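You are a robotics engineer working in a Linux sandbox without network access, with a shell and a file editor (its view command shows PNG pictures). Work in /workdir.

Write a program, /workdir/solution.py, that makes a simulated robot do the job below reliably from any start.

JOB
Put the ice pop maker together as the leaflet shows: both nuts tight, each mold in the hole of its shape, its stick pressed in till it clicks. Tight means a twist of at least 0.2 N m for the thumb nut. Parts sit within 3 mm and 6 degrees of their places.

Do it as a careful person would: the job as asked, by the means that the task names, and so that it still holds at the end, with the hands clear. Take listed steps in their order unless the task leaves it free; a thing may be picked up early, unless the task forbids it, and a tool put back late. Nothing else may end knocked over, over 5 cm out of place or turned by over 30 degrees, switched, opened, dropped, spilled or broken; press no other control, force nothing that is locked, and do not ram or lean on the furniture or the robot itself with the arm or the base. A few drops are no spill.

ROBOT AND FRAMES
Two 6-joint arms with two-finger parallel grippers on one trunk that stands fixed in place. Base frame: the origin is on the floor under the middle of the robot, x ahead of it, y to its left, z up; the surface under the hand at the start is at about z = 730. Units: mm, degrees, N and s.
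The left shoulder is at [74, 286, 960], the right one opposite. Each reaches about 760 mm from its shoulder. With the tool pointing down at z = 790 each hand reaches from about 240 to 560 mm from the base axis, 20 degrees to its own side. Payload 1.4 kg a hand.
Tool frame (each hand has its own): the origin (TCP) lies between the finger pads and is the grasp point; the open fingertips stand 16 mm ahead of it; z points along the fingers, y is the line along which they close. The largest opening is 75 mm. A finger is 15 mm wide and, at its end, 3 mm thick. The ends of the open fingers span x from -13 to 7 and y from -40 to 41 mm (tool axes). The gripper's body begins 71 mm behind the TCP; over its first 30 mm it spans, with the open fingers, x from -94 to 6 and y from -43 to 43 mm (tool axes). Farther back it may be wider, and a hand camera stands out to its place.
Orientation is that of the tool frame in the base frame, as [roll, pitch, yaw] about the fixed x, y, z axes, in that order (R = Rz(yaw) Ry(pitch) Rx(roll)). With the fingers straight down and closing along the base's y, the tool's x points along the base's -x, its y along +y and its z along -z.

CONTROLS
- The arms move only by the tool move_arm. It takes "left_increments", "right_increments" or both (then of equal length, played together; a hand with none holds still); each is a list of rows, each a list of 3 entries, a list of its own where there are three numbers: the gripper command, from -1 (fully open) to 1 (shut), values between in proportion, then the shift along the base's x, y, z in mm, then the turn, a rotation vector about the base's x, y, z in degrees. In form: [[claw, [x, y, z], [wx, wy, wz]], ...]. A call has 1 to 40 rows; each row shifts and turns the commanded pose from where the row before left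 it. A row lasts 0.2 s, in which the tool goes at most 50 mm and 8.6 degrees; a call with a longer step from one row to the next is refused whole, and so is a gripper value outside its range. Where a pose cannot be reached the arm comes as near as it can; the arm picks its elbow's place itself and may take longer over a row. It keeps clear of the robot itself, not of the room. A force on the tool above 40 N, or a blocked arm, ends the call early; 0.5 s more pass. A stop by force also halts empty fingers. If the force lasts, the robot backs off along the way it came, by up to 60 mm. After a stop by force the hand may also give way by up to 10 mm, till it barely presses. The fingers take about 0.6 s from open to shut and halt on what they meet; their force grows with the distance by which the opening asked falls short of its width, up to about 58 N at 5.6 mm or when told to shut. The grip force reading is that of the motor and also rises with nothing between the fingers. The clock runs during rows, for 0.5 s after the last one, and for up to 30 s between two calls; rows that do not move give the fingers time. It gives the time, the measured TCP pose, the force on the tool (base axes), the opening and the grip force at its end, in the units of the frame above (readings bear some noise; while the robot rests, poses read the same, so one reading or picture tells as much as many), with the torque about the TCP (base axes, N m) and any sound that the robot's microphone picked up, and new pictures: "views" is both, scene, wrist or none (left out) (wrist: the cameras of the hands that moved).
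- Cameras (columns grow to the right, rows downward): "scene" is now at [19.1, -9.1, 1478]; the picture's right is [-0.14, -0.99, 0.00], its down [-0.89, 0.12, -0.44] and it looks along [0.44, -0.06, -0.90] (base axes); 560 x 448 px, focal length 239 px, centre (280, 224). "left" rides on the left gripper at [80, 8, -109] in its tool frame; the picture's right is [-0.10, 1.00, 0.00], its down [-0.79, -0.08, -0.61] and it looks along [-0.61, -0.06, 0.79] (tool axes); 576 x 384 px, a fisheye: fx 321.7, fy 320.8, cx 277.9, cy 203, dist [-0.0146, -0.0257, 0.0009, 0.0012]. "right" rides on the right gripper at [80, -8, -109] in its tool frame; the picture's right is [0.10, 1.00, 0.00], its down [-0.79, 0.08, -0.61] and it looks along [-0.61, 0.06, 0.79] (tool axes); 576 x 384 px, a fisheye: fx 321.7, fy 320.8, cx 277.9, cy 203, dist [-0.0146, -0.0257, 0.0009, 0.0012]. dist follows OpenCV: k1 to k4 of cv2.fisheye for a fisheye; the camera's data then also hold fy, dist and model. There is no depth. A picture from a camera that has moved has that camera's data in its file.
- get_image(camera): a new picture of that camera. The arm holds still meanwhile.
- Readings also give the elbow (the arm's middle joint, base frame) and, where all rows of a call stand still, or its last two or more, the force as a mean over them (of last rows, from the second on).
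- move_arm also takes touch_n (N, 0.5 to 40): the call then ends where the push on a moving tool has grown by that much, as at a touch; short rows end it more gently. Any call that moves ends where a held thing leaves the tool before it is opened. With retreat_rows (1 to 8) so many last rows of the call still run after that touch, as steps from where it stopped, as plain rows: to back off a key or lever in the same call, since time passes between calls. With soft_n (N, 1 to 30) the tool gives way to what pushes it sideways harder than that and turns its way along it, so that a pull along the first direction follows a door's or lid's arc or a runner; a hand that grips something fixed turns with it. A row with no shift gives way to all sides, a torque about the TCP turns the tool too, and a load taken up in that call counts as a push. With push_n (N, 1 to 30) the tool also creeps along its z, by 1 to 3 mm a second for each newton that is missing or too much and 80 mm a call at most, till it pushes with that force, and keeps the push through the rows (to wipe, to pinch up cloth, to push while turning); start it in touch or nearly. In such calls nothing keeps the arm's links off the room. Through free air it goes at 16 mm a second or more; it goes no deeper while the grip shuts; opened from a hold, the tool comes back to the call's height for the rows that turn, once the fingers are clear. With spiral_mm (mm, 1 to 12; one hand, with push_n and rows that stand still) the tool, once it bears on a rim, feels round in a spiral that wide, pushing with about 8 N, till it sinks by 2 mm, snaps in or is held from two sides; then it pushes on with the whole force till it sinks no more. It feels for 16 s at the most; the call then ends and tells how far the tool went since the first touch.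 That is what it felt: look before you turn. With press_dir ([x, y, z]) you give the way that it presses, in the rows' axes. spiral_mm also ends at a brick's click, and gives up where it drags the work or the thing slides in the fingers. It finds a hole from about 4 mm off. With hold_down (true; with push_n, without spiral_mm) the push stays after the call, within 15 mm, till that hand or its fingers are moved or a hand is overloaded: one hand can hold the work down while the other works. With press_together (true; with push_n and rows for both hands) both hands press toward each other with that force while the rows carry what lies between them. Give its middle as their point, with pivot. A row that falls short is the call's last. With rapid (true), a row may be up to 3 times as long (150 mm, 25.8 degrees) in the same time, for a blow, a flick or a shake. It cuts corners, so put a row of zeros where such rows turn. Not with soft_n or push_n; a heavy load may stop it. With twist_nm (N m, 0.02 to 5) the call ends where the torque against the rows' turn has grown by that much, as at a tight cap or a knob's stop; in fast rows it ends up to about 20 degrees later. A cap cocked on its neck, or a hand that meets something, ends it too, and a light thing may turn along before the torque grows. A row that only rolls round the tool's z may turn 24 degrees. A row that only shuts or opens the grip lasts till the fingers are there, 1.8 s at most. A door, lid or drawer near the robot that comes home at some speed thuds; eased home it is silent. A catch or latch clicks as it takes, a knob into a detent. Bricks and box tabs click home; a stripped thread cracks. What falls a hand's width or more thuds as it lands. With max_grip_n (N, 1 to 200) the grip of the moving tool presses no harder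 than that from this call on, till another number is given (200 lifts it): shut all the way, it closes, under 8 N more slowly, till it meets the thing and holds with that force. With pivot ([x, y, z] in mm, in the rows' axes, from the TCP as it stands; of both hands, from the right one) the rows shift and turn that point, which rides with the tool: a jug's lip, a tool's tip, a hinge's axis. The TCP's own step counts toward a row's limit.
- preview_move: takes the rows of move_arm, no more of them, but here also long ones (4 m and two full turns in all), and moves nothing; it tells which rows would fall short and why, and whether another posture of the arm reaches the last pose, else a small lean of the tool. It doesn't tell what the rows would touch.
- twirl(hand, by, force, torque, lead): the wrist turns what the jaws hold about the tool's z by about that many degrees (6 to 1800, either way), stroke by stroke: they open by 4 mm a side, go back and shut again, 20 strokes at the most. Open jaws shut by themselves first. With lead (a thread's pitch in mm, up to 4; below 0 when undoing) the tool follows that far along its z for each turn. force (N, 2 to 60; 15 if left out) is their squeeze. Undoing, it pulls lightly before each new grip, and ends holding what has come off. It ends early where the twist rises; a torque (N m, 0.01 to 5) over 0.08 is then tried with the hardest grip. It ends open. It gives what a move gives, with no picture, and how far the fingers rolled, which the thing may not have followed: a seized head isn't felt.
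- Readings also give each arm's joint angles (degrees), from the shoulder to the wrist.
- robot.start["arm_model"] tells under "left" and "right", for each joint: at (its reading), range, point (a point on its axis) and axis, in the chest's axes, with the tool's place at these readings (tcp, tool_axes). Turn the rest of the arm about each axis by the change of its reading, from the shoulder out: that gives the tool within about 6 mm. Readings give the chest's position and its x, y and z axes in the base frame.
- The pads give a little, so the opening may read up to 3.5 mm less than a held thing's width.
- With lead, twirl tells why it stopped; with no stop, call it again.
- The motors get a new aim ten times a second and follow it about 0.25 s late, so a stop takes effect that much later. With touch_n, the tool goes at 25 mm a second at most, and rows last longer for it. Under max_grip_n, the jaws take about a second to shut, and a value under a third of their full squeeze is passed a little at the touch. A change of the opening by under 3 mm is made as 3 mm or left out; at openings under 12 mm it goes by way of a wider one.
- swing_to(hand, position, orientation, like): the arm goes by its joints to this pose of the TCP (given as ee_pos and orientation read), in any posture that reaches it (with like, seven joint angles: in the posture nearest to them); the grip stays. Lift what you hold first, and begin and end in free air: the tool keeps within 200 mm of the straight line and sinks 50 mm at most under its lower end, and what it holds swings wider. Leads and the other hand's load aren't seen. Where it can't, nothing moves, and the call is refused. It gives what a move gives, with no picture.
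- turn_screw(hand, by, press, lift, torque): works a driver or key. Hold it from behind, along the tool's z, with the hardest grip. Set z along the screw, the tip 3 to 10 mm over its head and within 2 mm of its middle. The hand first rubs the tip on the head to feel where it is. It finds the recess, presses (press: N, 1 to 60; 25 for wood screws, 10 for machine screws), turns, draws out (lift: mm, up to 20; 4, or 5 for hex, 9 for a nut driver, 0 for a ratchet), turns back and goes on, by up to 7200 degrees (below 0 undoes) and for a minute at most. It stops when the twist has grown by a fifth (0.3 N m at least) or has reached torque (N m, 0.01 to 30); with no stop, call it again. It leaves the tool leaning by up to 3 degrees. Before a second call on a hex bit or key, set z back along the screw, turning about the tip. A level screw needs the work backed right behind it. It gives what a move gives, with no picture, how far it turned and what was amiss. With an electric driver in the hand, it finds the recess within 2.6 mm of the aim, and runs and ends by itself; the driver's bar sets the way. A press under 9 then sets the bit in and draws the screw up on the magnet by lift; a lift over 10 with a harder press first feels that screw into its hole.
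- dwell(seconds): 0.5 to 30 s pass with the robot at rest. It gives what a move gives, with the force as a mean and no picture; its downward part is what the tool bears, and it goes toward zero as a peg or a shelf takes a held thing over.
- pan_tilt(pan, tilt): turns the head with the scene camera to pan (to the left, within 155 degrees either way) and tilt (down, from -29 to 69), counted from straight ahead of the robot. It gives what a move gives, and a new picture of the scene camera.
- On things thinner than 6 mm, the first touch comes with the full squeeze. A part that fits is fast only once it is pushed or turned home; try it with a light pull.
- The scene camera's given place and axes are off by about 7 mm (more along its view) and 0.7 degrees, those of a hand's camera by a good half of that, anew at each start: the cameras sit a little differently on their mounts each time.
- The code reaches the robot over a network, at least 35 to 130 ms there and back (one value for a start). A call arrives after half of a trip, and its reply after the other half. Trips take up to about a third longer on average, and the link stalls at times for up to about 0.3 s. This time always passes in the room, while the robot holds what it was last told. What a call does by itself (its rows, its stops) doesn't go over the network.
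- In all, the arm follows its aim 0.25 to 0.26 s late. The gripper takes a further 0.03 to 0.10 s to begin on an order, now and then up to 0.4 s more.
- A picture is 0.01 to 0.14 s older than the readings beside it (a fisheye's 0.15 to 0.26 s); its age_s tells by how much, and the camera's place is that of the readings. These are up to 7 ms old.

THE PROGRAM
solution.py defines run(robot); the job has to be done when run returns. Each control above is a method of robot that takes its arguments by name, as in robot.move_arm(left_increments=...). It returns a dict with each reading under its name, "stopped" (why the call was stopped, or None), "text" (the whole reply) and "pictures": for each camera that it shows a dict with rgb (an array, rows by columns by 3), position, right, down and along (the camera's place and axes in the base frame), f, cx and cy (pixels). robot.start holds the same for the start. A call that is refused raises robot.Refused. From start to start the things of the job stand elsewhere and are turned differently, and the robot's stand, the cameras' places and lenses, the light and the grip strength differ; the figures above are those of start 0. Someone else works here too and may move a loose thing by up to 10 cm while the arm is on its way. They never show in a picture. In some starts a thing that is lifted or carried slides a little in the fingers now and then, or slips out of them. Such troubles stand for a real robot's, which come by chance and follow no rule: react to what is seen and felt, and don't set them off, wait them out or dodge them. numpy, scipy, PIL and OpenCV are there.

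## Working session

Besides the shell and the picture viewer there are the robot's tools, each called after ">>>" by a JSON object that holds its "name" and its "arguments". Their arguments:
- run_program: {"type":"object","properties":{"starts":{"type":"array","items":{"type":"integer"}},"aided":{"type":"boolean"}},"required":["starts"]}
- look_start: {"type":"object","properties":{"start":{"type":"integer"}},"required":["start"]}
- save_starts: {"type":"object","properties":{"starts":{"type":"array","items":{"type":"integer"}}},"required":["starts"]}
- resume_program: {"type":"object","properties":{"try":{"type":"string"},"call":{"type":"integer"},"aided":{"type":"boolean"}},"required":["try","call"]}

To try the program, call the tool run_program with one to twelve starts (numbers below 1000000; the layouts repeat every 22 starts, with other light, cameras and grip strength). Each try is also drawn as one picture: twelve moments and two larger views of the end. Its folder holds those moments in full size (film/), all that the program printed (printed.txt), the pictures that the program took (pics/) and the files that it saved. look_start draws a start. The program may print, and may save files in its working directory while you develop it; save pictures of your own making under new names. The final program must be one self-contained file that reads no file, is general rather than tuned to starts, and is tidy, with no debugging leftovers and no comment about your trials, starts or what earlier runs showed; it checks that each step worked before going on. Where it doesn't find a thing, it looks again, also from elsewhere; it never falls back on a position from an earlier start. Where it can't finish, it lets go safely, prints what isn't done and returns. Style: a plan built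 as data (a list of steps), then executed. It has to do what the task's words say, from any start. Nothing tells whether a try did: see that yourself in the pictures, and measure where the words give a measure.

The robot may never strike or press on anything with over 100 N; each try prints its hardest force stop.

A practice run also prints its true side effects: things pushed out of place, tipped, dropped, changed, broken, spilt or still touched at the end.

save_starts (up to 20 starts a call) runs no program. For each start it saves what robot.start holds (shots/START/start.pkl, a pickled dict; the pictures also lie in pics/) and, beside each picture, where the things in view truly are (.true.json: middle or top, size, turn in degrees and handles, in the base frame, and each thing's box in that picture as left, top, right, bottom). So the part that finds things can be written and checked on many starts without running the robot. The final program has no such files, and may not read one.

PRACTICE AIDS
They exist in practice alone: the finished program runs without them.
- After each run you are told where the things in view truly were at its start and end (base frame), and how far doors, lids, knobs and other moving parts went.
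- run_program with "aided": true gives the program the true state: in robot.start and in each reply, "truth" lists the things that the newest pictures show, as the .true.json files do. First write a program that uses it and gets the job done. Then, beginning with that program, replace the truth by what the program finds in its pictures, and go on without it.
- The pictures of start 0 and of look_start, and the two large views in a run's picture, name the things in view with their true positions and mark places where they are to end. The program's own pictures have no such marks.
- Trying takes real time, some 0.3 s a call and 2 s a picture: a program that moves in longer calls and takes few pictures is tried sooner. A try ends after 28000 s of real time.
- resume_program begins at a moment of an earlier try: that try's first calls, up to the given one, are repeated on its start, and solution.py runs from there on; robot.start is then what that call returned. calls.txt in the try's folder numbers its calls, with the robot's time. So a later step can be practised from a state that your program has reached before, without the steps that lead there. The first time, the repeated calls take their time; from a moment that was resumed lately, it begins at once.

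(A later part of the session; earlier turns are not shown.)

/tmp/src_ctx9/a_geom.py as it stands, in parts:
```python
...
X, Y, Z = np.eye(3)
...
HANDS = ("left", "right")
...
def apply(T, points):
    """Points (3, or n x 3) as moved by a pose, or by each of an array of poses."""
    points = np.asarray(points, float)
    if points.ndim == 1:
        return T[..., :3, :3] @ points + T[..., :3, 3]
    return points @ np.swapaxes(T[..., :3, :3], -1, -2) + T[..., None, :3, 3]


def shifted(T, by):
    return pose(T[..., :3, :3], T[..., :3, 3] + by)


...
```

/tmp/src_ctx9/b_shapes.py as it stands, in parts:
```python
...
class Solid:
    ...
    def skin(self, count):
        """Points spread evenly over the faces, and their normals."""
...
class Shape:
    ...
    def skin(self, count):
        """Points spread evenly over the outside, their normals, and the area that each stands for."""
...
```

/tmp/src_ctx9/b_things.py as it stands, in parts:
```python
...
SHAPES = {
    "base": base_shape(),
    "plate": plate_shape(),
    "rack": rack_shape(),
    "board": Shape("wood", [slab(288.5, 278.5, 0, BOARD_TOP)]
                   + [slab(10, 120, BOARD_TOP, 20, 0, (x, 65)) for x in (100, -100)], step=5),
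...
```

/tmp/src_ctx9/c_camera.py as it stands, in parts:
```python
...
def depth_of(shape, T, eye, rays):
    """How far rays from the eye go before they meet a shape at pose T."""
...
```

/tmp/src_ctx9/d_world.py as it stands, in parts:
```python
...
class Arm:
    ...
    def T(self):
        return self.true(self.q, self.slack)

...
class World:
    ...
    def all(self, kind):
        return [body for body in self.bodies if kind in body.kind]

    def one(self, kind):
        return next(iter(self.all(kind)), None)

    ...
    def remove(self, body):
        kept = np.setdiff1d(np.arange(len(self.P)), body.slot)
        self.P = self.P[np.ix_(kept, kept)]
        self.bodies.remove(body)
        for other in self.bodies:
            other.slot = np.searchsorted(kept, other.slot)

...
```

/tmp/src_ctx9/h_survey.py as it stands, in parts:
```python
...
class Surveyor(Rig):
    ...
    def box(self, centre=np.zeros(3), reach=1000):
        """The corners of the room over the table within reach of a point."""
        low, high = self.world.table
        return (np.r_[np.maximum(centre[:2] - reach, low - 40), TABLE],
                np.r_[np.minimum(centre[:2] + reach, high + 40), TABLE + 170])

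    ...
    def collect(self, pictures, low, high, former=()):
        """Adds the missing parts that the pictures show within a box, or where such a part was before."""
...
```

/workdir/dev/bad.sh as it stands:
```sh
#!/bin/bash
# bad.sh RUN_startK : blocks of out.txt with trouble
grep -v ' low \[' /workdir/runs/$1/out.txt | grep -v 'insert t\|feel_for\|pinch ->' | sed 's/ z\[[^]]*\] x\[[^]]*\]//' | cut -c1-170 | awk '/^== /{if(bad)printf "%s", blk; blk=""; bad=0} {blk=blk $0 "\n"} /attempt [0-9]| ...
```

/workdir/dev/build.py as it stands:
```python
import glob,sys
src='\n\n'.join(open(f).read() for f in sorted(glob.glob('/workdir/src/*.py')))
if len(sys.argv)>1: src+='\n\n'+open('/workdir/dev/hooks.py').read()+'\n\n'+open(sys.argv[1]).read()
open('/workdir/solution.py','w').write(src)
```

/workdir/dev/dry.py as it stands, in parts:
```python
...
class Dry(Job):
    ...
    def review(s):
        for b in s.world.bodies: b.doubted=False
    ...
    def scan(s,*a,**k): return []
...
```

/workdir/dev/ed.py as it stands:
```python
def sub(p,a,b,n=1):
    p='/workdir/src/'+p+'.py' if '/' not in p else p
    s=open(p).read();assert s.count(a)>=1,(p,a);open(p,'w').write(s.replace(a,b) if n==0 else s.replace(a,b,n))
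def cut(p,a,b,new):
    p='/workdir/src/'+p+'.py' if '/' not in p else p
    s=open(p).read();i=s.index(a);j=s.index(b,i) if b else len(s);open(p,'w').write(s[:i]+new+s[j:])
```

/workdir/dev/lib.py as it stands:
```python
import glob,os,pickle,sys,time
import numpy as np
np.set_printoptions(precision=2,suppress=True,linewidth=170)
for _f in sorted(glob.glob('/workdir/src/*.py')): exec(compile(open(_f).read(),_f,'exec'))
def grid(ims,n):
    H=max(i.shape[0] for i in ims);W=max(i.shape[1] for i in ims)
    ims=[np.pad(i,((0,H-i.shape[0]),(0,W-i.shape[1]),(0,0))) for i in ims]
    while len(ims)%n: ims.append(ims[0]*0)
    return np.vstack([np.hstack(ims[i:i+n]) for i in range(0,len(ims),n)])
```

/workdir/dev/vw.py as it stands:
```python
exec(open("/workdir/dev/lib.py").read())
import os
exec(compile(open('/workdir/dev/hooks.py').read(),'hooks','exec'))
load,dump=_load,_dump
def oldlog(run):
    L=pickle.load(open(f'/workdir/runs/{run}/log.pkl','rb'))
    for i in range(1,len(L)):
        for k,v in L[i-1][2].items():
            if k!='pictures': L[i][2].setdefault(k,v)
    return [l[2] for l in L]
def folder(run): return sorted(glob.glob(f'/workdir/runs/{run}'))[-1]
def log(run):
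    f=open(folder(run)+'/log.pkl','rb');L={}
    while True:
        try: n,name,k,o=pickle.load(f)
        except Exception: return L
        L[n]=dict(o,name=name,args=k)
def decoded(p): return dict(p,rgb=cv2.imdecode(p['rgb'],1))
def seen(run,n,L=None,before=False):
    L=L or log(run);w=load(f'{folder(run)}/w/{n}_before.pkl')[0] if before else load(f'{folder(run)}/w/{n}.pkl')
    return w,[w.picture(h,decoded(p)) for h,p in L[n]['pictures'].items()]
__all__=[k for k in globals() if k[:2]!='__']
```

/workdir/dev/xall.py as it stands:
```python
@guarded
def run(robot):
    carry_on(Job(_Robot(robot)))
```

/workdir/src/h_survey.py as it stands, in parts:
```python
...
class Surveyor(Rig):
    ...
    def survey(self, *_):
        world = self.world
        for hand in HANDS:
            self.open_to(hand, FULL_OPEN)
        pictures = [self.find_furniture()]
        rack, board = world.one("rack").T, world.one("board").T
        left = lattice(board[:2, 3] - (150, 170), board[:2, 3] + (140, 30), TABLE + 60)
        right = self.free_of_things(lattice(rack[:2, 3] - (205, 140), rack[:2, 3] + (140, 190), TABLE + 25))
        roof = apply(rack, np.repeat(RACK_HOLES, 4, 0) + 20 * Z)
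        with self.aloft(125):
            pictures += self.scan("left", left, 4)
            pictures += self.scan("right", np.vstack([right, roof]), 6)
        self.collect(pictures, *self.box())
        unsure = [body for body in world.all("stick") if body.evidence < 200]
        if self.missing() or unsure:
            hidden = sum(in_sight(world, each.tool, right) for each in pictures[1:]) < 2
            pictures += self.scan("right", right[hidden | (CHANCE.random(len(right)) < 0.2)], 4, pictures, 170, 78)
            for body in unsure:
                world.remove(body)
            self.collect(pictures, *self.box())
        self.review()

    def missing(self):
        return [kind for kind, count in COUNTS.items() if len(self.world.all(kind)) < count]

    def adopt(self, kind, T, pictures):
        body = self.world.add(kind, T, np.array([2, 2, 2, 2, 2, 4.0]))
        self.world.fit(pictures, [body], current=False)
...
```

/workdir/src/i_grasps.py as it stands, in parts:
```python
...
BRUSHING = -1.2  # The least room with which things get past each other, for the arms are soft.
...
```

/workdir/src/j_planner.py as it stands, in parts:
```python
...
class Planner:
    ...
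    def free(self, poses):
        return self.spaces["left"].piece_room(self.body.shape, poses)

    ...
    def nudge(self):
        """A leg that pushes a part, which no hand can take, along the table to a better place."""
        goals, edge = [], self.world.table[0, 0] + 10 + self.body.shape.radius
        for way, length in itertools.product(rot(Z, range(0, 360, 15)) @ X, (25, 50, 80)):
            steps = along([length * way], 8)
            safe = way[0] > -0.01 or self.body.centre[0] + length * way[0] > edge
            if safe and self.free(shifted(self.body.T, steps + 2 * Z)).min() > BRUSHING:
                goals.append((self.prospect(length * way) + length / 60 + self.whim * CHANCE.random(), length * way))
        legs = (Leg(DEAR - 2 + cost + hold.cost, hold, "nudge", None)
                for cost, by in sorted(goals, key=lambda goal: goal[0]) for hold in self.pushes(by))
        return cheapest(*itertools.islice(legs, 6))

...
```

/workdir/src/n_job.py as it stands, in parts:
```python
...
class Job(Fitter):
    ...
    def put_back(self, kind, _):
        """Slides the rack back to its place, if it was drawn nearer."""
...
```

View /workdir/v/a.png

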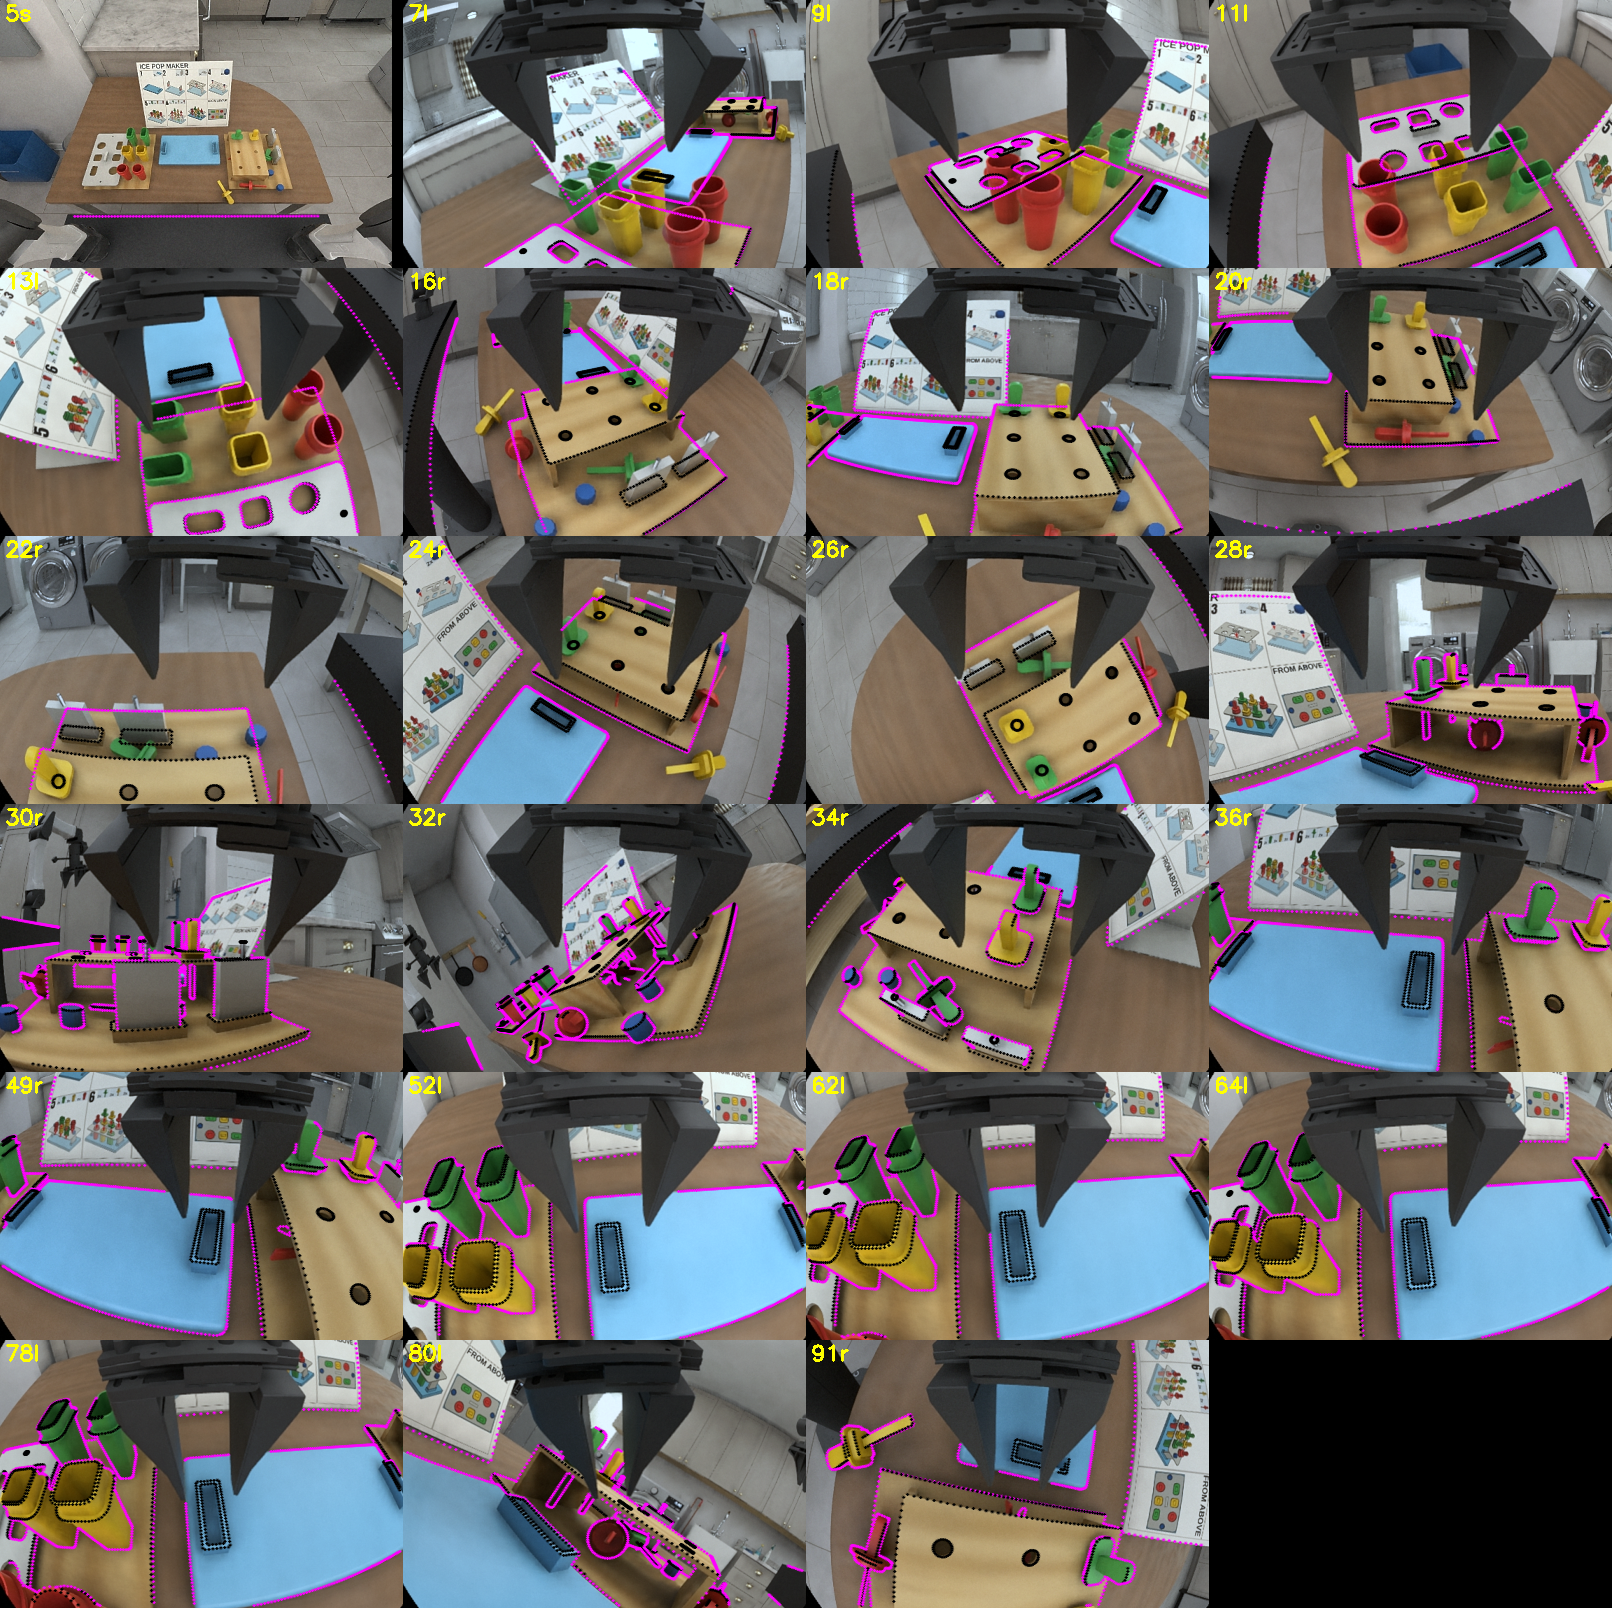

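```bash
cd /workdir/dev; export OMP_NUM_THREADS=1 OPENBLAS_NUM_THREADS=1; cat ../src/e_find.py; grep -n "def depth_of" -A16 ../src/*.py
```

```text
# ------------------------------------------------------------------ finding things

CHANCE = np.random.default_rng(0)
VIVID = ("red", "green", "yellow", "blue")
LEANS = {"stick": (0, 104, 116), "mold": (0, 83, 180), "stand": (0, 90), "nut": (0, 90), "plate": (0,)}


def family(kind):
    return kind.split()[-1]


def spun(T, changes, about):
    """Poses that are shifted and turned in the base's axes, each about a point of its own frame."""
    R = Rotation.from_rotvec(changes[:, 3:], degrees=True).as_matrix() @ T[..., :3, :3]
    return pose(R, apply(T, about) + changes[:, :3] - R @ about)


class Sheet:
    """A picture, and what the known things explain of it."""

    def __init__(self, picture, table):
        self.picture = picture
        height, width = picture.cover.shape
        pixels = np.mgrid[0:width:2, 0:height:2].T.reshape(-1, 2) + 0.5
        self.rays, self.size = picture.rays(pixels), (width, height)
        self.depth, self.owner = np.full(len(pixels), FAR), np.full(len(pixels), "", object)
        self.open = picture.shows(np.mgrid[0:width, 0:height].T, 0)
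        ground = picture.at_height(pixels, TABLE)
        self.off_table = self.whole(((ground[:, :2] < table[0]) | (ground[:, :2] > table[1])).any(1))
        self.pixel_area = self.whole(norm(ground - picture.T[:3, 3]) / picture.focal[0]) ** 2
        smooth = cv2.GaussianBlur(picture.rgb, (0, 0), 0.7)
        above = {colour: feature(colour, smooth) - least for colour, (_, least, _) in COLOURS.items()}
        if picture.name == "scene":
            brown = (self.off_table == 0) & self.open & (smooth[..., 0] > 1.3 * smooth[..., 2])
            above["wood"] -= np.median(above["wood"][brown]) + 0.022 if brown.any() else 0
        self.looks = {colour: ramp(above[colour], -drop / 3, drop / 3).astype(np.float32)
                      for colour, (_, _, drop) in COLOURS.items()}
        self.looks["sky"] *= 1 - self.looks["blue"]
        self.looks["wood"] *= 1 - np.maximum(self.looks["yellow"], self.looks["green"])

    def whole(self, coarse):
        coarse = coarse.reshape(self.size[1] // 2, -1).astype(np.float32)
        return cv2.resize(coarse, self.size, interpolation=cv2.INTER_NEAREST)

    def paint(self, shape, T):
        depth = depth_of(shape, T, self.picture.T[:3, 3], self.rays)
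        self.owner[depth < self.depth] = shape.colour
        self.depth = np.minimum(self.depth, depth)

    def tune(self, kind):
        """Rates each pixel for a thing of that kind: +1 if it calls for one, -1 if it rules one out."""
        colour = SHAPES[kind].colour
        hiding = VIVID + ("white",) * (colour == "wood")
        unexplained = {each: self.looks[each] * (1 - cv2.dilate(self.whole(self.owner == each), np.ones((5, 5))))
                       for each in (colour, *hiding)}
        other = np.max([unexplained[each] * (each != colour) for each in unexplained], 0)
        if kind == "stand":
            patches = cv2.connectedComponents((unexplained[colour] * self.open > 0.3).astype(np.uint8))[1]
            areas = np.bincount(patches.ravel(), (self.pixel_area * (1 + 20 * self.off_table)).ravel())
            unexplained[colour] *= areas[patches] < 20000
        elif colour == "white":
            unexplained[colour] *= 1 - self.off_table * (self.whole(self.owner == "") > 0)
        self.rating = (unexplained[colour] - (1 - self.looks[colour]) * (1 - other)) * self.open
        self.layers = np.dstack([self.rating, np.minimum(self.whole(self.depth) + 5, self.picture.cover)])

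    def rate(self, points):
        """The rating at points (rows x columns x 3), zero where they are hidden."""
        layers = sample(self.layers, self.picture.pixels(points).clip(-9, 999))
        return layers[..., 0] * (layers[..., 1] > norm(points - self.picture.T[:3, 3].astype(points.dtype)))


class Finder:
    """Looks in pictures for poses at which a thing covers the pixels of its colour that nothing else explains."""

    def __init__(self, world, pictures, without=()):
        self.world, self.pictures = world, pictures
        self.sheets = [Sheet(picture, world.table) for picture in pictures]
        for body in world.bodies:
            if body not in without:
                self.paint(body)

    def paint(self, body):
        for sheet in self.sheets:
            sheet.paint(body.shape, body.T)

    def tune(self, kind):
        for sheet in self.sheets:
            sheet.tune(kind)

    def score(self, shape, poses, count=120):
        """For each pose, the area that speaks for it less that against it, and all of the area that speaks."""
        skin, normals, area = shape.skin(count)
        poses = poses.astype(np.float32)
        points = skin.astype(np.float32) @ poses[:, :3, :3].transpose(0, 2, 1) + poses[:, None, :3, 3]
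        centres = apply(poses, shape.centre)
        total, speaking = np.zeros((2, len(poses)))
        for sheet in self.sheets:
            to_eye = sheet.picture.T[:3, 3] - centres
            i = np.flatnonzero(unit(to_eye) @ sheet.picture.T[:3, 2] < -0.4)
            if len(i):
                facing = ((unit(to_eye[i])[:, None] @ poses[i, :3, :3])[:, 0] @ normals.T).clip(0)
                rating = sheet.rate(points[i]) * facing
                weight = area * np.minimum(sheet.picture.focal[0] / norm(to_eye[i]), 1) ** 2
                total[i] += weight * rating.sum(1)
                speaking[i] += weight * abs(rating).sum(1)
        sunk = np.maximum(TABLE - 3 - points[..., 2].min(1), 0)
        return total - sunk * speaking / 20, speaking

    def climb(self, shape, poses, spread, count=120, tumble=True):
        """The best pose near any of the given ones, by random steps that grow finer."""
        scores = self.score(shape, poses, count)[0]
        for kept, tries, rounds, scale in ((150, 1, 7, 1.0), (40, 3, 8, 0.7), (10, 10, 8, 0.4), (2, 40, 6, 0.2)):
            best = np.argsort(-scores)[:kept]
            poses, scores = poses[best], scores[best]
            for _ in range(rounds):
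                trial = np.repeat(poses, tries, 0)
                steps = CHANCE.normal(size=(len(trial), 6)) * spread * scale * CHANCE.uniform(0.2, 1, (len(trial), 1))
                trial = spun(trial, steps, shape.centre)
                if tumble:
                    rolls = CHANCE.uniform(0, 180, len(trial)) * (CHANCE.random(len(trial)) < 0.3)
                    trial = trial @ pose(rot(Z, rolls))
                rated = self.score(shape, trial, count)[0].reshape(-1, tries)
                pick = rated.argmax(1) + tries * np.arange(len(poses))
                better = rated.max(1) > scores
                poses[better], scores[better] = trial[pick[better]], rated.max(1)[better]
        T = poses[scores.argmax()]
        total, speaking = self.score(shape, T[None], count)
        return T, total[0], total[0] / max(speaking[0], 1)

    def level(self, kind, around, reach, turns=15):
        """A thing that lies level, within reach of the given pose."""
        self.tune(kind)
        changes = CHANCE.uniform(-1, 1, (1500, 6)) * np.r_[np.broadcast_to(reach, 2), 0, 0, 0, turns]
        shape = SHAPES[kind]
        return self.climb(shape, spun(around, changes, shape.centre), LEVEL * (20, 20, 0, 0, 0, 4), 300, False)

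    def spots(self, low, high, count, tried):
        """Points in a box, away from those tried, at which the pictures agree on an unexplained thing."""
        spots = [np.zeros((0, 3))]
        for sheet in self.sheets:
            pixels = np.argwhere(sheet.rating > 0.6)[:, ::-1]
            if len(pixels):
                pixels = pixels[CHANCE.integers(len(pixels), size=30000 // len(self.sheets))]
                spots.append(sheet.picture.at_height(pixels, CHANCE.uniform(low[2], high[2], len(pixels))))
        spots = np.vstack(spots)
        spots = spots[((spots > low) & (spots < high)).all(1)]
        for point in tried:
            spots = spots[norm(spots - point) > 40]
        if len(spots) < 10:
            return None
        votes = np.array([sheet.rate(spots[None])[0] for sheet in self.sheets])
        votes = np.minimum(votes.clip(0).sum(0), 3) + 1.5 * votes.clip(None, 0).sum(0)
        odds = np.exp(3 * (votes - votes.max()))
        return spots[CHANCE.choice(len(spots), count, p=odds / odds.sum())]

    def judge(self, kind, T):
        """Fits a pose to the edges. Gives the pose, and a merit that is zero unless the thing is there."""
        trial = self.world.add(kind, T, np.array([2, 2, 2, 3, 3, 5.0]))
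        self.world.fit(self.pictures, [trial], current=False)
        self.world.remove(trial)
        total, speaking = self.score(trial.shape, trial.T[None], 400)
        coloured = total[0] > max(0.45 * speaking[0], 100)
        outlined = kind == "stand" and trial.support > 0.52 and trial.evidence > 80 and total[0] > -0.6 * speaking[0]
        new = all(norm(body.centre - trial.centre) > 12 for body in self.world.all(kind))
        there = new and trial.support > 0.45 and trial.evidence > 14 and (coloured or outlined)
        return trial.T, max(total[0], 100) * trial.support * there

    def loose(self, kind, low, high, count=1500):
        """The best pose of a part within a box, standing or lying, and its merit."""
        shape, found, tried = SHAPES[kind], [(None, 0.0)], []
        rolls = {"round stick": (0, 45, 90, 135), "square stick": (0, 90), "plate": (0, 90)}.get(kind, (0,))
        for _ in range(3):
            spots = self.spots(low, high, count, tried)
            if spots is None or any(merit for _, merit in found):
                break
            for lean in LEANS[family(kind)]:
                R = rot(Z, CHANCE.uniform(0, 360, count)) @ rot(Y, lean) @ rot(Z, 90 * CHANCE.integers(2, size=count))
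                skin = shape.skin(120)[0][CHANCE.integers(120, size=count)]
                poses = pose(R, spots - (R @ skin[..., None])[..., 0])
                T, _, share = self.climb(shape, poses, np.array([8, 8, 8, 5, 5, 18.0]))
                tried.append(apply(T, shape.centre))
                if share > 0.3:
                    found += [self.judge(kind, T @ pose(rot(Z, roll))) for roll in rolls]
        return max(found, key=lambda each: each[1])
../src/c_camera.py:90:def depth_of(shape, T, eye, rays):
../src/c_camera.py-91-    """How far rays from the eye go before they meet a shape at pose T."""
../src/c_camera.py-92-    depth = np.full(len(rays), np.inf)
../src/c_camera.py-93-    to_centre = apply(T, shape.centre) - eye
../src/c_camera.py-94-    near = to_centre @ to_centre - (rays @ to_centre) ** 2 < (shape.radius + 1) ** 2
../src/c_camera.py-95-    if near.any():
../src/c_camera.py-96-        depth[near] = shape.depth(apply(invert(T), eye), rays[near] @ T[:3, :3])
../src/c_camera.py-97-    return depth
../src/c_camera.py-98-
../src/c_camera.py-99-
../src/c_camera.py-100-class Edges:
../src/c_camera.py-101-    """The edges of a shape that a picture should show: outlines, and borders of lit top faces."""
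../src/c_camera.py-102-
../src/c_camera.py-103-    def __init__(self, picture, shape, T, others):
../src/c_camera.py-104-        self.picture, self.shape = picture, shape
../src/c_camera.py-105-        eye = picture.T[:3, 3]
../src/c_camera.py-106-        to_eye = apply(invert(T), eye) - shape.points
```

```bash
cd /workdir/dev; export OMP_NUM_THREADS=1 OPENBLAS_NUM_THREADS=1; cat > /tmp/e1.py <<'E'
from ed import *
sub('h_survey','''            self.collect(pictures, *self.box())
        self.review()

''','''            self.collect(pictures, *self.box())
        for stick in world.all("stick"):
            if stick.T[2, 2] < 0.9 and depth_of(SHAPES["rack"], rack, stick.centre, Z[None])[0] < 99:
                self.study(stick, pictures)
        self.review()

    def study(self, stick, earlier):
        """Looks at a stick under the rack from the sides that are open, and finds it anew."""
        points, pictures = apply(stick.T, np.vstack([stick.shape.skin(120)[0], [-Z] * 30])), list(earlier)
        for hand in HANDS:
            pictures += self.scan(hand, points, 2, pictures, 150, 85)
        self.world.remove(stick)
        self.collect(pictures, *self.box(stick.centre, 100), [stick])

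''')
sub('j_planner','''        goals, edge = [], self.world.table[0, 0] + 10 + self.body.shape.radius
''','''        goals, edge = [], self.world.table[0, 0] + 10 + self.body.shape.radius
        least = min(BRUSHING, self.free(shifted(self.body.T, 2 * Z)[None])[0] - 0.3)
''')
sub('j_planner','''steps + 2 * Z)).min() > BRUSHING:''','''steps + 2 * Z)).min() > least:''')
E
PYTHONPATH=. python3 /tmp/e1.py; echo "_trace(Job,'study',lambda s,b,p:brief(b))" >> hooks.py; cat > /tmp/t.py <<'E'
from vw import *
for n in range(22):
    w=load(f'worlds/{n}.pkl');r=w.one('rack')
    print(n,[b.kind for b in w.all('stick') if b.T[2,2]<.9 and depth_of(r.shape,r.T,b.centre,Z[None])[0]<99],end='; ')
E
PYTHONPATH=.:$PYTHONPATH python3 /tmp/t.py; echo; (V=1 A=6 python3 dry.py 16 > /tmp/d16.txt 2>&1 &) ; A=6 python3 dry.py 3; sleep 30; tail -8 /tmp/d16.txt
```

```text
0 []; 1 []; 2 []; 3 ['flat stick']; 4 []; 5 []; 6 []; 7 []; 8 []; 9 []; 10 []; 11 []; 12 []; 13 []; 14 ['round stick']; 15 []; 16 []; 17 []; 18 []; 19 []; 20 []; 21 []; 
layout 3
  LEFT [] cpu 178 sim 863
  place near flat mold: rw26t45c0.3 >plat t45 | 
  plug far round stick: rw11t15c0.2 >roun t15 Prt5 | 
  plug far square stick: rw11t14c1.8 over lw3t84c0.4 over rw11t93c0.4 >squa t15 Prt5 (47s) | 
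  plug far flat stick: rw11t15c0.2 >flat t15 Prt10 | 
  plug near round stick: rw11t15c0.2 >roun t15 Prt20 | 
  plug near square stick:  (28s) | ['other things lie in the way of the rack']
  plug near square stick:  (21s) | ['other things lie in the way of the rack']
  plug near flat stick: rw10t18c0.6 over lw52t93c1.0 over rw11t51c0.8 >flat t15 Prt20 | 
```

```bash
cd /workdir/dev; sleep 20; tail -5 /tmp/d16.txt; python3 build.py /workdir/dev/xall.py
```

```text
  plug near flat stick: rw10t18c0.6 over lw52t93c1.0 over rw11t51c0.8 >flat t15 Prt20 | 
  plug near square stick: rw22t0c3.0 rw11t0c6.6A over lw10t56c0.6 over rw11t87c0.6 >squa t15 Prt25 (49s) | 
  put back rack: rw22t0c2.7 | 
  inspect:  | 
  LEFT [] cpu 217 sim 909
```

>>> {"name": "run_program", "arguments": {"starts": [38,36,25,0,4,6], "aided": true}}

```text
start 38: the program ran to its end; ended at 2097 s after 1010 calls; force stops 0; side effects: none; picture: runs/032_start38/film.png
truly, at the start (base frame, mm): freezer base middle [540.0, -165.0, 747.0], turned -90.0 degrees; end stand middle [490.0, -550.0, 782.0], turned -90.0 degrees; end stand middle [585.0, -550.0, 782.0], turned -90.0 degrees; mold plate middle [490.0, 210.0, 761.0], turned 0.0 degrees; round mold middle [400.0, 100.0, 782.0], turned 0.0 degrees; round mold middle [400.0, 38.0, 782.0], turned 0.0 degrees; square mold middle [490.0, 100.0, 782.0], turned 0.0 degrees; square mold middle [490.0, 38.0, 782.0], turned 0.0 degrees; flat mold middle [580.0, 100.0, 782.0], turned 0.0 degrees; flat mold middle [580.0, 38.0, 782.0], turned 0.0 degrees; thumb nut middle [360.0, -550.0, 747.0], turned 152.0 degrees; thumb nut middle [419.0, -582.0, 747.0], turned 50.0 degrees; round pop stick middle [490.0, -380.0, 800.0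], turned -90.0 degrees; round pop stick middle [415.0, -455.0, 800.0], turned -90.0 degrees; square pop stick middle [358.0, -388.0, 760.0], turned -113.0 degrees; flat pop stick middle [312.0, -504.0, 747.0], turned -6.0 degrees
truly, at the end (base frame, mm): freezer base middle [434.0, -159.0, 747.0], turned -84.0 degrees; end stand middle [447.0, -276.0, 794.0], turned -85.0 degrees; mold plate middle [435.0, -158.0, 831.0], turned -84.0 degrees; round mold middle [484.0, -219.0, 797.0], turned -85.0 degrees; round mold middle [385.0, -96.0, 797.0], turned -24.0 degrees; square mold middle [392.0, -163.0, 797.0], turned 6.0 degrees; square mold middle [477.0, -154.0, 797.0], turned 96.0 degrees; flat mold middle [470.0, -88.0, 797.0], turned -84.0 degrees; flat mold middle [399.0, -228.0, 797.0], turned 96.0 degrees; thumb nut middle [447.0, -276.0, 834.0], turned -101.0 degrees; thumb nut middle [423.0, -42.0, 834.0], turned -169.0 degrees; round pop stick middle [484.0, -219.0, 834.0], turned 96.0 degrees; round pop stick middle [385.0, -96.0, 834.0], turned 96.0 degrees; square pop stick middle [392.0, -163.0, 834.0], turned -85.0 degrees; square pop stick middle [477.0, -154.0, 834.0], turned 96.0 degrees; flat pop stick middle [399.0, -228.0, 834.0], turned 96.0 degrees
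left [] fails 4 t 2097.4

start 36: the program ran to its end; ended at 2058 s after 1055 calls; force stops 0; side effects: none; picture: runs/032_start36/film.png
truly, at the start (base frame, mm): freezer base middle [490.0, 35.0, 747.0], turned -90.0 degrees; end stand middle [440.0, -350.0, 782.0], turned -90.0 degrees; end stand middle [535.0, -350.0, 782.0], turned -90.0 degrees; mold plate middle [440.0, 410.0, 761.0], turned 0.0 degrees; round mold middle [350.0, 300.0, 782.0], turned 0.0 degrees; round mold middle [350.0, 238.0, 782.0], turned 0.0 degrees; square mold middle [440.0, 300.0, 782.0], turned 0.0 degrees; square mold middle [440.0, 238.0, 782.0], turned 0.0 degrees; flat mold middle [530.0, 300.0, 782.0], turned 0.0 degrees; flat mold middle [530.0, 238.0, 782.0], turned 0.0 degrees; thumb nut middle [365.0, -320.0, 747.0], turned -90.0 degrees; thumb nut middle [297.0, -347.0, 747.0], turned 44.0 degrees; round pop stick middle [299.0, -229.0, 762.0], turned 80.0 degrees; round pop stick middle [436.0, -185.0, 762.0], turned -70.0 degrees; square pop stick middle [515.0, -255.0, 800.0], turned -90.0 degrees; square pop stick middle [276.0, -115.0, 753.0], turned 123.0 degrees
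truly, at the end (base frame, mm): freezer base middle [450.0, 33.0, 747.0], turned -92.0 degrees; end stand middle [454.0, 151.0, 794.0], turned -93.0 degrees; mold plate middle [450.0, 34.0, 831.0], turned -91.0 degrees; round mold middle [409.0, 101.0, 797.0], turned -1.0 degrees; round mold middle [491.0, -33.0, 797.0], turned -1.0 degrees; square mold middle [493.0, 32.0, 797.0], turned -2.0 degrees; square mold middle [407.0, 35.0, 797.0], turned -1.0 degrees; flat mold middle [494.0, 99.0, 797.0], turned -91.0 degrees; flat mold middle [405.0, -31.0, 797.0], turned -92.0 degrees; thumb nut middle [454.0, 151.0, 834.0], turned -68.0 degrees; thumb nut middle [446.0, -84.0, 834.0], turned -145.0 degrees; round pop stick middle [409.0, 101.0, 834.0], turned -91.0 degrees; round pop stick middle [491.0, -33.0, 834.0], turned -94.0 degrees; square pop stick middle [493.0, 32.0, 834.0], turned -92.0 degrees; square pop stick middle [407.0, 35.0, 834.0], turned 89.0 degrees; flat pop stick middle [494.0, 98.0, 834.0], turned -92.0 degrees
left [] fails 1 t 2058.2

start 25: the program ran to its end; ended at 1604 s after 693 calls; force stops 0; side effects: none; picture: runs/032_start25/film.png
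truly, at the start (base frame, mm): freezer base middle [562.0, -61.0, 747.0], turned -88.0 degrees; end stand middle [540.0, -450.0, 782.0], turned -90.0 degrees; end stand middle [635.0, -450.0, 782.0], turned -90.0 degrees; mold plate middle [540.0, 310.0, 761.0], turned 0.0 degrees; round mold middle [450.0, 200.0, 782.0], turned 0.0 degrees; round mold middle [427.0, 118.0, 782.0], turned -92.0 degrees; square mold middle [540.0, 200.0, 782.0], turned 0.0 degrees; square mold middle [540.0, 138.0, 782.0], turned 0.0 degrees; flat mold middle [630.0, 200.0, 782.0], turned 0.0 degrees; flat mold middle [630.0, 138.0, 782.0], turned 0.0 degrees; thumb nut middle [383.0, -475.0, 744.0], turned 150.0 degrees; thumb nut middle [414.0, -338.0, 747.0], turned 18.0 degrees; round pop stick middle [470.0, -440.0, 762.0], turned 83.0 degrees; round pop stick middle [465.0, -355.0, 800.0], turned -90.0 degrees; square pop stick middle [615.0, -355.0, 800.0], turned -90.0 degrees; square pop stick middle [358.0, -275.0, 753.0], turned 175.0 degrees
truly, at the end (base frame, mm): freezer base middle [439.0, -74.0, 747.0], turned -96.0 degrees; end stand middle [451.0, 44.0, 794.0], turned -96.0 degrees; end stand middle [427.0, -191.0, 794.0], turned -96.0 degrees; mold plate middle [440.0, -73.0, 831.0], turned -96.0 degrees; round mold middle [450.0, 200.0, 782.0], turned 0.0 degrees; round mold middle [427.0, 118.0, 782.0], turned -92.0 degrees; square mold middle [540.0, 200.0, 782.0], turned 0.0 degrees; square mold middle [540.0, 138.0, 782.0], turned 0.0 degrees; flat mold middle [630.0, 200.0, 782.0], turned 0.0 degrees; flat mold middle [630.0, 138.0, 782.0], turned 0.0 degrees; thumb nut middle [427.0, -191.0, 834.0], turned -67.0 degrees; thumb nut middle [414.0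, -338.0, 747.0], turned 18.0 degrees; round pop stick middle [470.0, -440.0, 762.0], turned 83.0 degrees; round pop stick middle [465.0, -355.0, 800.0], turned -90.0 degrees; square pop stick middle [615.0, -355.0, 800.0], turned -90.0 degrees; square pop stick middle [358.0, -275.0, 753.0], turned 175.0 degrees
2
    if s.__dict__.get('fails',0)>MAXFAILS: raise RuntimeError('too many failures')
                                           ^^^^^^^^^^^^^^^^^^^^^^^^^^^^^^^^^^^^^^^
RuntimeError: too many failures

start 0: the program ran to its end; ended at 2042 s after 1044 calls; force stops 0; side effects: none; picture: runs/032_start0/film.png
truly, at the start (base frame, mm): freezer base middle [440.0, -65.0, 747.0], turned -90.0 degrees; end stand middle [390.0, -450.0, 782.0], turned -90.0 degrees; end stand middle [485.0, -450.0, 782.0], turned -90.0 degrees; mold plate middle [390.0, 310.0, 761.0], turned 0.0 degrees; round mold middle [300.0, 200.0, 782.0], turned 0.0 degrees; round mold middle [300.0, 138.0, 782.0], turned 0.0 degrees; square mold middle [390.0, 200.0, 782.0], turned 0.0 degrees; square mold middle [390.0, 138.0, 782.0], turned 0.0 degrees; flat mold middle [480.0, 200.0, 782.0], turned 0.0 degrees; flat mold middle [480.0, 138.0, 782.0], turned 0.0 degrees; thumb nut middle [253.0, -460.0, 747.0], turned -173.0 degrees; thumb nut middle [247.0, -303.0, 747.0], turned -158.0 degrees; round pop stick middle [397.0, -408.0, 762.0], turned -39.0 degrees; round pop stick middle [243.0, -398.0, 761.0], turned -180.0 degrees; square pop stick middle [465.0, -355.0, 800.0], turned -90.0 degrees; square pop stick middle [200.0, -249.0, 753.0], turned 176.0 degrees
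truly, at the end (base frame, mm): freezer base middle [440.0, -65.0, 747.0], turned -90.0 degrees; end stand middle [440.0, 53.0, 794.0], turned -91.0 degrees; end stand middle [441.0, -183.0, 794.0], turned -90.0 degrees; mold plate middle [440.0, -64.0, 831.0], turned -89.0 degrees; round mold middle [397.0, 2.0, 797.0], turned -12.0 degrees; round mold middle [484.0, -131.0, 797.0], turned -59.0 degrees; square mold middle [397.0, -64.0, 797.0], turned 1.0 degrees; square mold middle [483.0, -64.0, 797.0], turned 1.0 degrees; flat mold middle [482.0, 2.0, 797.0], turned -90.0 degrees; flat mold middle [398.0, -131.0, 797.0], turned -90.0 degrees; thumb nut middle [441.0, -183.0, 834.0], turned 24.0 degrees; thumb nut middle [440.0, 53.0, 834.0], turned 80.0 degrees; round pop stick middle [484.0, -131.0, 834.0], turned -90.0 degrees; round pop stick middle [397.0, 2.0, 834.0], turned -89.0 degrees; square pop stick middle [483.0, -64.0, 834.0], turned 89.0 degrees; square pop stick middle [397.0, -64.0, 834.0], turned -90.0 degrees
left [] fails 3 t 2042.3

start 4: the program ran to its end; ended at 1745 s after 941 calls; force stops 0; side effects: none; picture: runs/032_start4/film.png
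truly, at the start (base frame, mm): freezer base middle [540.0, -15.0, 747.0], turned -90.0 degrees; end stand middle [490.0, -400.0, 782.0], turned -90.0 degrees; end stand middle [585.0, -400.0, 782.0], turned -90.0 degrees; mold plate middle [490.0, 360.0, 761.0], turned 0.0 degrees; round mold middle [400.0, 250.0, 782.0], turned 0.0 degrees; round mold middle [354.0, 176.0, 782.0], turned -19.0 degrees; square mold middle [490.0, 250.0, 782.0], turned 0.0 degrees; square mold middle [470.0, 166.0, 782.0], turned -105.0 degrees; flat mold middle [580.0, 250.0, 782.0], turned 0.0 degrees; flat mold middle [580.0, 188.0, 782.0], turned 0.0 degrees; thumb nut middle [335.0, -214.0, 744.0], turned -165.0 degrees; round pop stick middle [490.0, -230.0, 800.0], turned -90.0 degrees; round pop stick middle [314.0, -329.0, 754.0], turned -171.0 degrees; square pop stick middle [565.0, -305.0, 800.0], turned -90.0 degrees; square pop stick middle [362.0, -424.0, 760.0], turned 52.0 degrees; flat pop stick middle [565.0, -230.0, 800.0], turned -90.0 degrees
truly, at the end (base frame, mm): freezer base middle [449.0, -17.0, 747.0], turned -91.0 degrees; end stand middle [448.0, -135.0, 794.0], turned -91.0 degrees; mold plate middle [449.0, -17.0, 831.0], turned -90.0 degrees; round mold middle [406.0, 49.0, 797.0], turned -35.0 degrees; round mold middle [492.0, -83.0, 797.0], turned -84.0 degrees; square mold middle [492.0, -17.0, 797.0], turned 1.0 degrees; square mold middle [406.0, -17.0, 797.0], turned -90.0 degrees; flat mold middle [493.0, 50.0, 797.0], turned -90.0 degrees; flat mold middle [405.0, -83.0, 797.0], turned -90.0 degrees; thumb nut middle [451.0, 101.0, 834.0], turned 124.0 degrees; thumb nut middle [448.0, -135.0, 834.0], turned -52.0 degrees; round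 pop stick middle [492.0, -83.0, 834.0], turned -91.0 degrees; round pop stick middle [406.0, 49.0, 834.0], turned -91.0 degrees; square pop stick middle [492.0, -17.0, 834.0], turned -90.0 degrees; square pop stick middle [406.0, -17.0, 834.0], turned -90.0 degrees; flat pop stick middle [493.0, 49.0, 834.0], turned -91.0 degrees
left [] fails 1 t 1745.1

start 6: the program ran to its end; ended at 1851 s after 963 calls; force stops 0; side effects: none; picture: runs/032_start6/film.png
truly, at the start (base frame, mm): freezer base middle [469.0, -59.0, 747.0], turned -90.0 degrees; end stand middle [440.0, -450.0, 782.0], turned -90.0 degrees; end stand middle [535.0, -450.0, 782.0], turned -90.0 degrees; mold plate middle [440.0, 310.0, 761.0], turned 0.0 degrees; round mold middle [350.0, 200.0, 782.0], turned 0.0 degrees; round mold middle [313.0, 128.0, 782.0], turned -172.0 degrees; square mold middle [440.0, 200.0, 782.0], turned 0.0 degrees; square mold middle [440.0, 138.0, 782.0], turned 0.0 degrees; flat mold middle [530.0, 200.0, 782.0], turned 0.0 degrees; flat mold middle [530.0, 138.0, 782.0], turned 0.0 degrees; thumb nut middle [360.0, -480.0, 747.0], turned -23.0 degrees; thumb nut middle [316.0, -377.0, 747.0], turned -85.0 degrees; round pop stick middle [440.0, -280.0, 800.0], turned -90.0 degrees; round pop stick middle [299.0, -279.0, 762.0], turned -121.0 degrees; square pop stick middle [515.0, -355.0, 800.0], turned -90.0 degrees; square pop stick middle [365.0, -280.0, 800.0], turned -90.0 degrees
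truly, at the end (base frame, mm): freezer base middle [446.0, -59.0, 747.0], turned -89.0 degrees; end stand middle [449.0, -177.0, 794.0], turned -90.0 degrees; end stand middle [444.0, 59.0, 794.0], turned -90.0 degrees; mold plate middle [446.0, -60.0, 831.0], turned -88.0 degrees; round mold middle [402.0, 4.0, 797.0], turned 30.0 degrees; round mold middle [491.0, -125.0, 797.0], turned -179.0 degrees; square mold middle [404.0, -61.0, 797.0], turned 2.0 degrees; square mold middle [489.0, -58.0, 797.0], turned 91.0 degrees; flat mold middle [405.0, -126.0, 797.0], turned -89.0 degrees; flat mold middle [487.0, 8.0, 797.0], turned 92.0 degrees; thumb nut middle [449.0, -177.0, 834.0], turned 103.0 degrees; thumb nut middle [444.0, 59.0, 834.0], turned -162.0 degrees; round pop stick middle [491.0, -125.0, 834.0], turned -88.0 degrees; round pop stick middle [402.0, 4.0, 834.0], turned -88.0 degrees; square pop stick middle [404.0, -61.0, 834.0], turned 92.0 degrees; square pop stick middle [489.0, -58.0, 834.0], turned -88.0 degrees
left [] fails 0 t 1851.0
```

```bash
cd /workdir; for s in 38 36 0 4; do echo "#### $s"; dev/bad.sh 032_start$s | cut -c1-150; done; echo "#### 25"; dev/bad.sh 032_start25 | cut -c1-150 | head -50
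```

```text
#### 38
== [439] t=944.0 cpu=83 place near flat mold #0
  [439] pinch flat mold at [578.  38. 782.] right w26 z87 t45 c0.3 exit [ 0.  0. 25.]
place near flat mold, attempt 1: the flat mold is not between the fingers
  [450] find_again flat mold [578.   38.3 782.4] sup 0.77/134
== [465] t=1016.4 cpu=84 place near flat mold #1
  [465] pinch flat mold at [578.  38. 782.] right w26 z87 t45 c0.7 exit [ 0.  0. 25.]
place near flat mold, attempt 2: the flat mold is not between the fingers
  [475] find_again flat mold [578.1  38.2 782.2] sup 0.77/135
== [767] t=1568.4 cpu=143 plug near square stick #0
  [767] pinch square stick at [ 558. -498.  761.] right w10 z40 t83 c7.7 askew exit [ -7. -42.  59.]
  [0] way_out (18, array([ 35., -28.,  59.]))
plug near square stick, attempt 1: the square stick is caught on its way out
  [796] find_again square stick [ 559.1 -503.2  770.3] sup 0.75/14
== [804] t=1646.8 cpu=167 plug near square stick #1
plug near square stick, attempt 2: other things lie in the way of the rack
#### 36
== [239] t=506.8 cpu=164 screw right nut #0
  [239] pinch nut at [ 295. -346.  748.] right w25 z11 t1 c0.0 exit [ 0.  0. 25.]
  [243] right hand out of reach, approached as far as the arm can row 18 (row 18: joint 6 at its end (1 is at the shoulder); short by 2.0 mm and 5.0 d
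  [244] right hand out of reach, approached as far as the arm can row 1 (row 1: joint 6 at its end (1 is at the shoulder); short by 4.0 mm and 4.0 deg
  [245] right hand out of reach, approached as far as the arm can row 1 (row 1: joint 6 at its end (1 is at the shoulder); short by 3.0 mm and 1.0 deg
  [246] right hand out of reach, approached as far as the arm can row 1 (row 1: joint 6 at its end (1 is at the shoulder); short by 8.0 mm and 3.0 deg
  [247] right hand out of reach, approached as far as the arm can row 1 (row 1: joint 6 at its end (1 is at the shoulder); short by 8.0 mm and 3.0 deg
  [248] right hand out of reach, approached as far as the arm can row 1 (row 1: joint 6 at its end (1 is at the shoulder); short by 8.0 mm and 3.0 deg
  [249] right hand out of reach, approached as far as the arm can row 1 (row 1: joint 6 at its end (1 is at the shoulder); short by 10.0 mm and 4.0 de
screw right nut, attempt 1: the right hand does not get to the nut
  [249] find_again nut [ 297.2 -353.5  746.9] sup 0.78/48
#### 0
== [246] t=535.1 cpu=97 screw left nut #0
  [246] pinch nut at [ 246. -294.  748.] right w25 z14 t3 c3.6 askew exit [ 0.  0. 25.]
  [0] way_out (1, array([ 0.,  0., 25.]))
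  [259] take -> sup 0.68/38 off plan [-3.  -0.9  2.4  8.1 -6.3 -1. ]
  [259] put_down nut [436.  20. 826.] [0. 0. 1.]
  [268] put_down -> nut [435.7  18.8 835. ] sup 0.73/45
  [268] pinch nut at [436.  19. 835.] left w25 z11 t1 c1.6 exit [ 0.  0. 25.]
screw left nut, attempt 1: the nut has moved
== [271] t=616.6 cpu=135 screw left nut #1
  [271] pinch nut at [434.  16. 843.] right w25 z11 t26 c0.1 exit [ 0.  0. 25.]
screw left nut, attempt 2: the nut has moved
== [464] t=991.1 cpu=155 place near round mold #0
  [464] pinch round mold at [299. 208. 782.] left w40 z87 t15 c0.1 exit [ 0.  0. 25.]
place near round mold, attempt 1: the round mold is not between the fingers
  [473] find_again round mold [299.2 208.2 782.2] sup 0.78/133
  [481] adopt -> round mold [376.8 134.5 758.8] sup 0.85/200
#### 4
== [219] t=484.4 cpu=56 screw left nut #0
  [219] pinch nut at [ 541. -364.  748.] right w25 z14 t43 c2.1 exit [ 0.  0. 75.]
screw left nut, attempt 1: the nut has moved
#### 25
== [234] t=481.6 cpu=135 place right stand #0
  [234] pinch stand at [ 637. -445.  781.] right w12 z56 t30 c0.2 exit [ 0.  0. 25.]
  [244] take -> sup 0.44/70 off plan [-6.7  0.5 -0.8  0.1 -3.   0. ]
place right stand, attempt 1: the stand does not go in
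== [324] t=651.7 cpu=139 place right stand #1
place right stand, attempt 2: the stand does not go in
== [406] t=798.9 cpu=140 place right stand #2
place right stand, attempt 3: the stand does not go in
  [512] lay_aside stand [ 439.2 -192.8  864.4] sup 0.67/68
  [512] put_down stand [ 573. -145.  730.] [0. 0. 1.]
  [520] put_down -> stand [ 590.1 -131.8  773.2] sup 0.64/86
== [669] t=1297.7 cpu=155 screw left nut #0
  [669] pinch nut at [ 415. -333.  748.] right w25 z14 t45 c2.3 exit [ 0.  0. 75.]
screw left nut, attempt 1: the nut has moved
== [671] t=1305.2 cpu=159 screw left nut #1
  [671] pinch nut at [ 420. -334.  746.] right w25 z14 t54 c9.3 askew exit [-21.   0.  59.]
screw left nut, attempt 2: the nut has moved
== [673] t=1338.5 cpu=190 screw left nut #2
  [673] pinch nut at [ 412. -335.  748.] right w25 z14 t45 c2.0 exit [ 0.  0. 75.]
screw left nut, attempt 3: the nut has moved
== [675] t=1346.1 cpu=195 screw left nut #3
  [675] nudge nut at [ 420. -333.  746.] right w6 z-9 t23 c0.9 exit [ -0. -85.   0.]
screw left nut, attempt 4: the nut has moved
== [677] t=1380.6 cpu=228 screw left nut #4
  [677] pinch nut at [ 416. -333.  746.] right w25 z14 t45 c4.2 exit [ 0.  0. 75.]
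screw left nut, attempt 5: the nut has moved
== [679] t=1396.2 cpu=240 screw left nut #5
  [679] nudge nut at [ 419. -333.  746.] right w6 z28 t38 c5.7 exit [-14. -53.   0.]
screw left nut, attempt 6: the nut has moved
== [681] t=1429.3 cpu=268 screw left nut #6
  [681] pinch nut at [ 417. -333.  746.] right w25 z14 t43 c3.3 exit [-14.   0.  59.]
screw left nut, attempt 7: the nut has moved
== [683] t=1447.5 cpu=282 screw left nut #7
  [683] pinch nut at [ 419. -333.  746.] right w25 z14 t54 c9.6 askew exit [-21.   0.  59.]
screw left nut, attempt 8: the nut lies the other way up
== [685] t=1480.7 cpu=313 screw left nut #8
  [685] pinch nut at [ 418. -335.  746.] right w25 z14 t59 c11.2 askew exit [-14.   0.  59.]
screw left nut, attempt 9: the nut has moved
== [687] t=1514.2 cpu=343 screw left nut #9
  [687] nudge nut at [ 417. -333.  746.] right w6 z31 t25 c1.9 exit [-15.  26.   0.]
screw left nut, attempt 10: the nut has moved
== [689] t=1548.9 cpu=377 screw left nut #10
  [689] pinch nut at [ 416. -333.  747.] right w25 z11 t30 c4.2 askew exit [ 0.  0. 75.]
screw left nut, attempt 11: the nut has moved
== [691] t=1566.6 cpu=390 screw left nut #11
  [691] pinch nut at [ 416. -334.  748.] right w25 z14 t55 c10.4 askew exit [-14.   0.  59.]
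screw left nut, attempt 12: the nut has moved
Traceback (most recent call last):
  File "solution.py", line 3116, in run
    try: f(robot)
```

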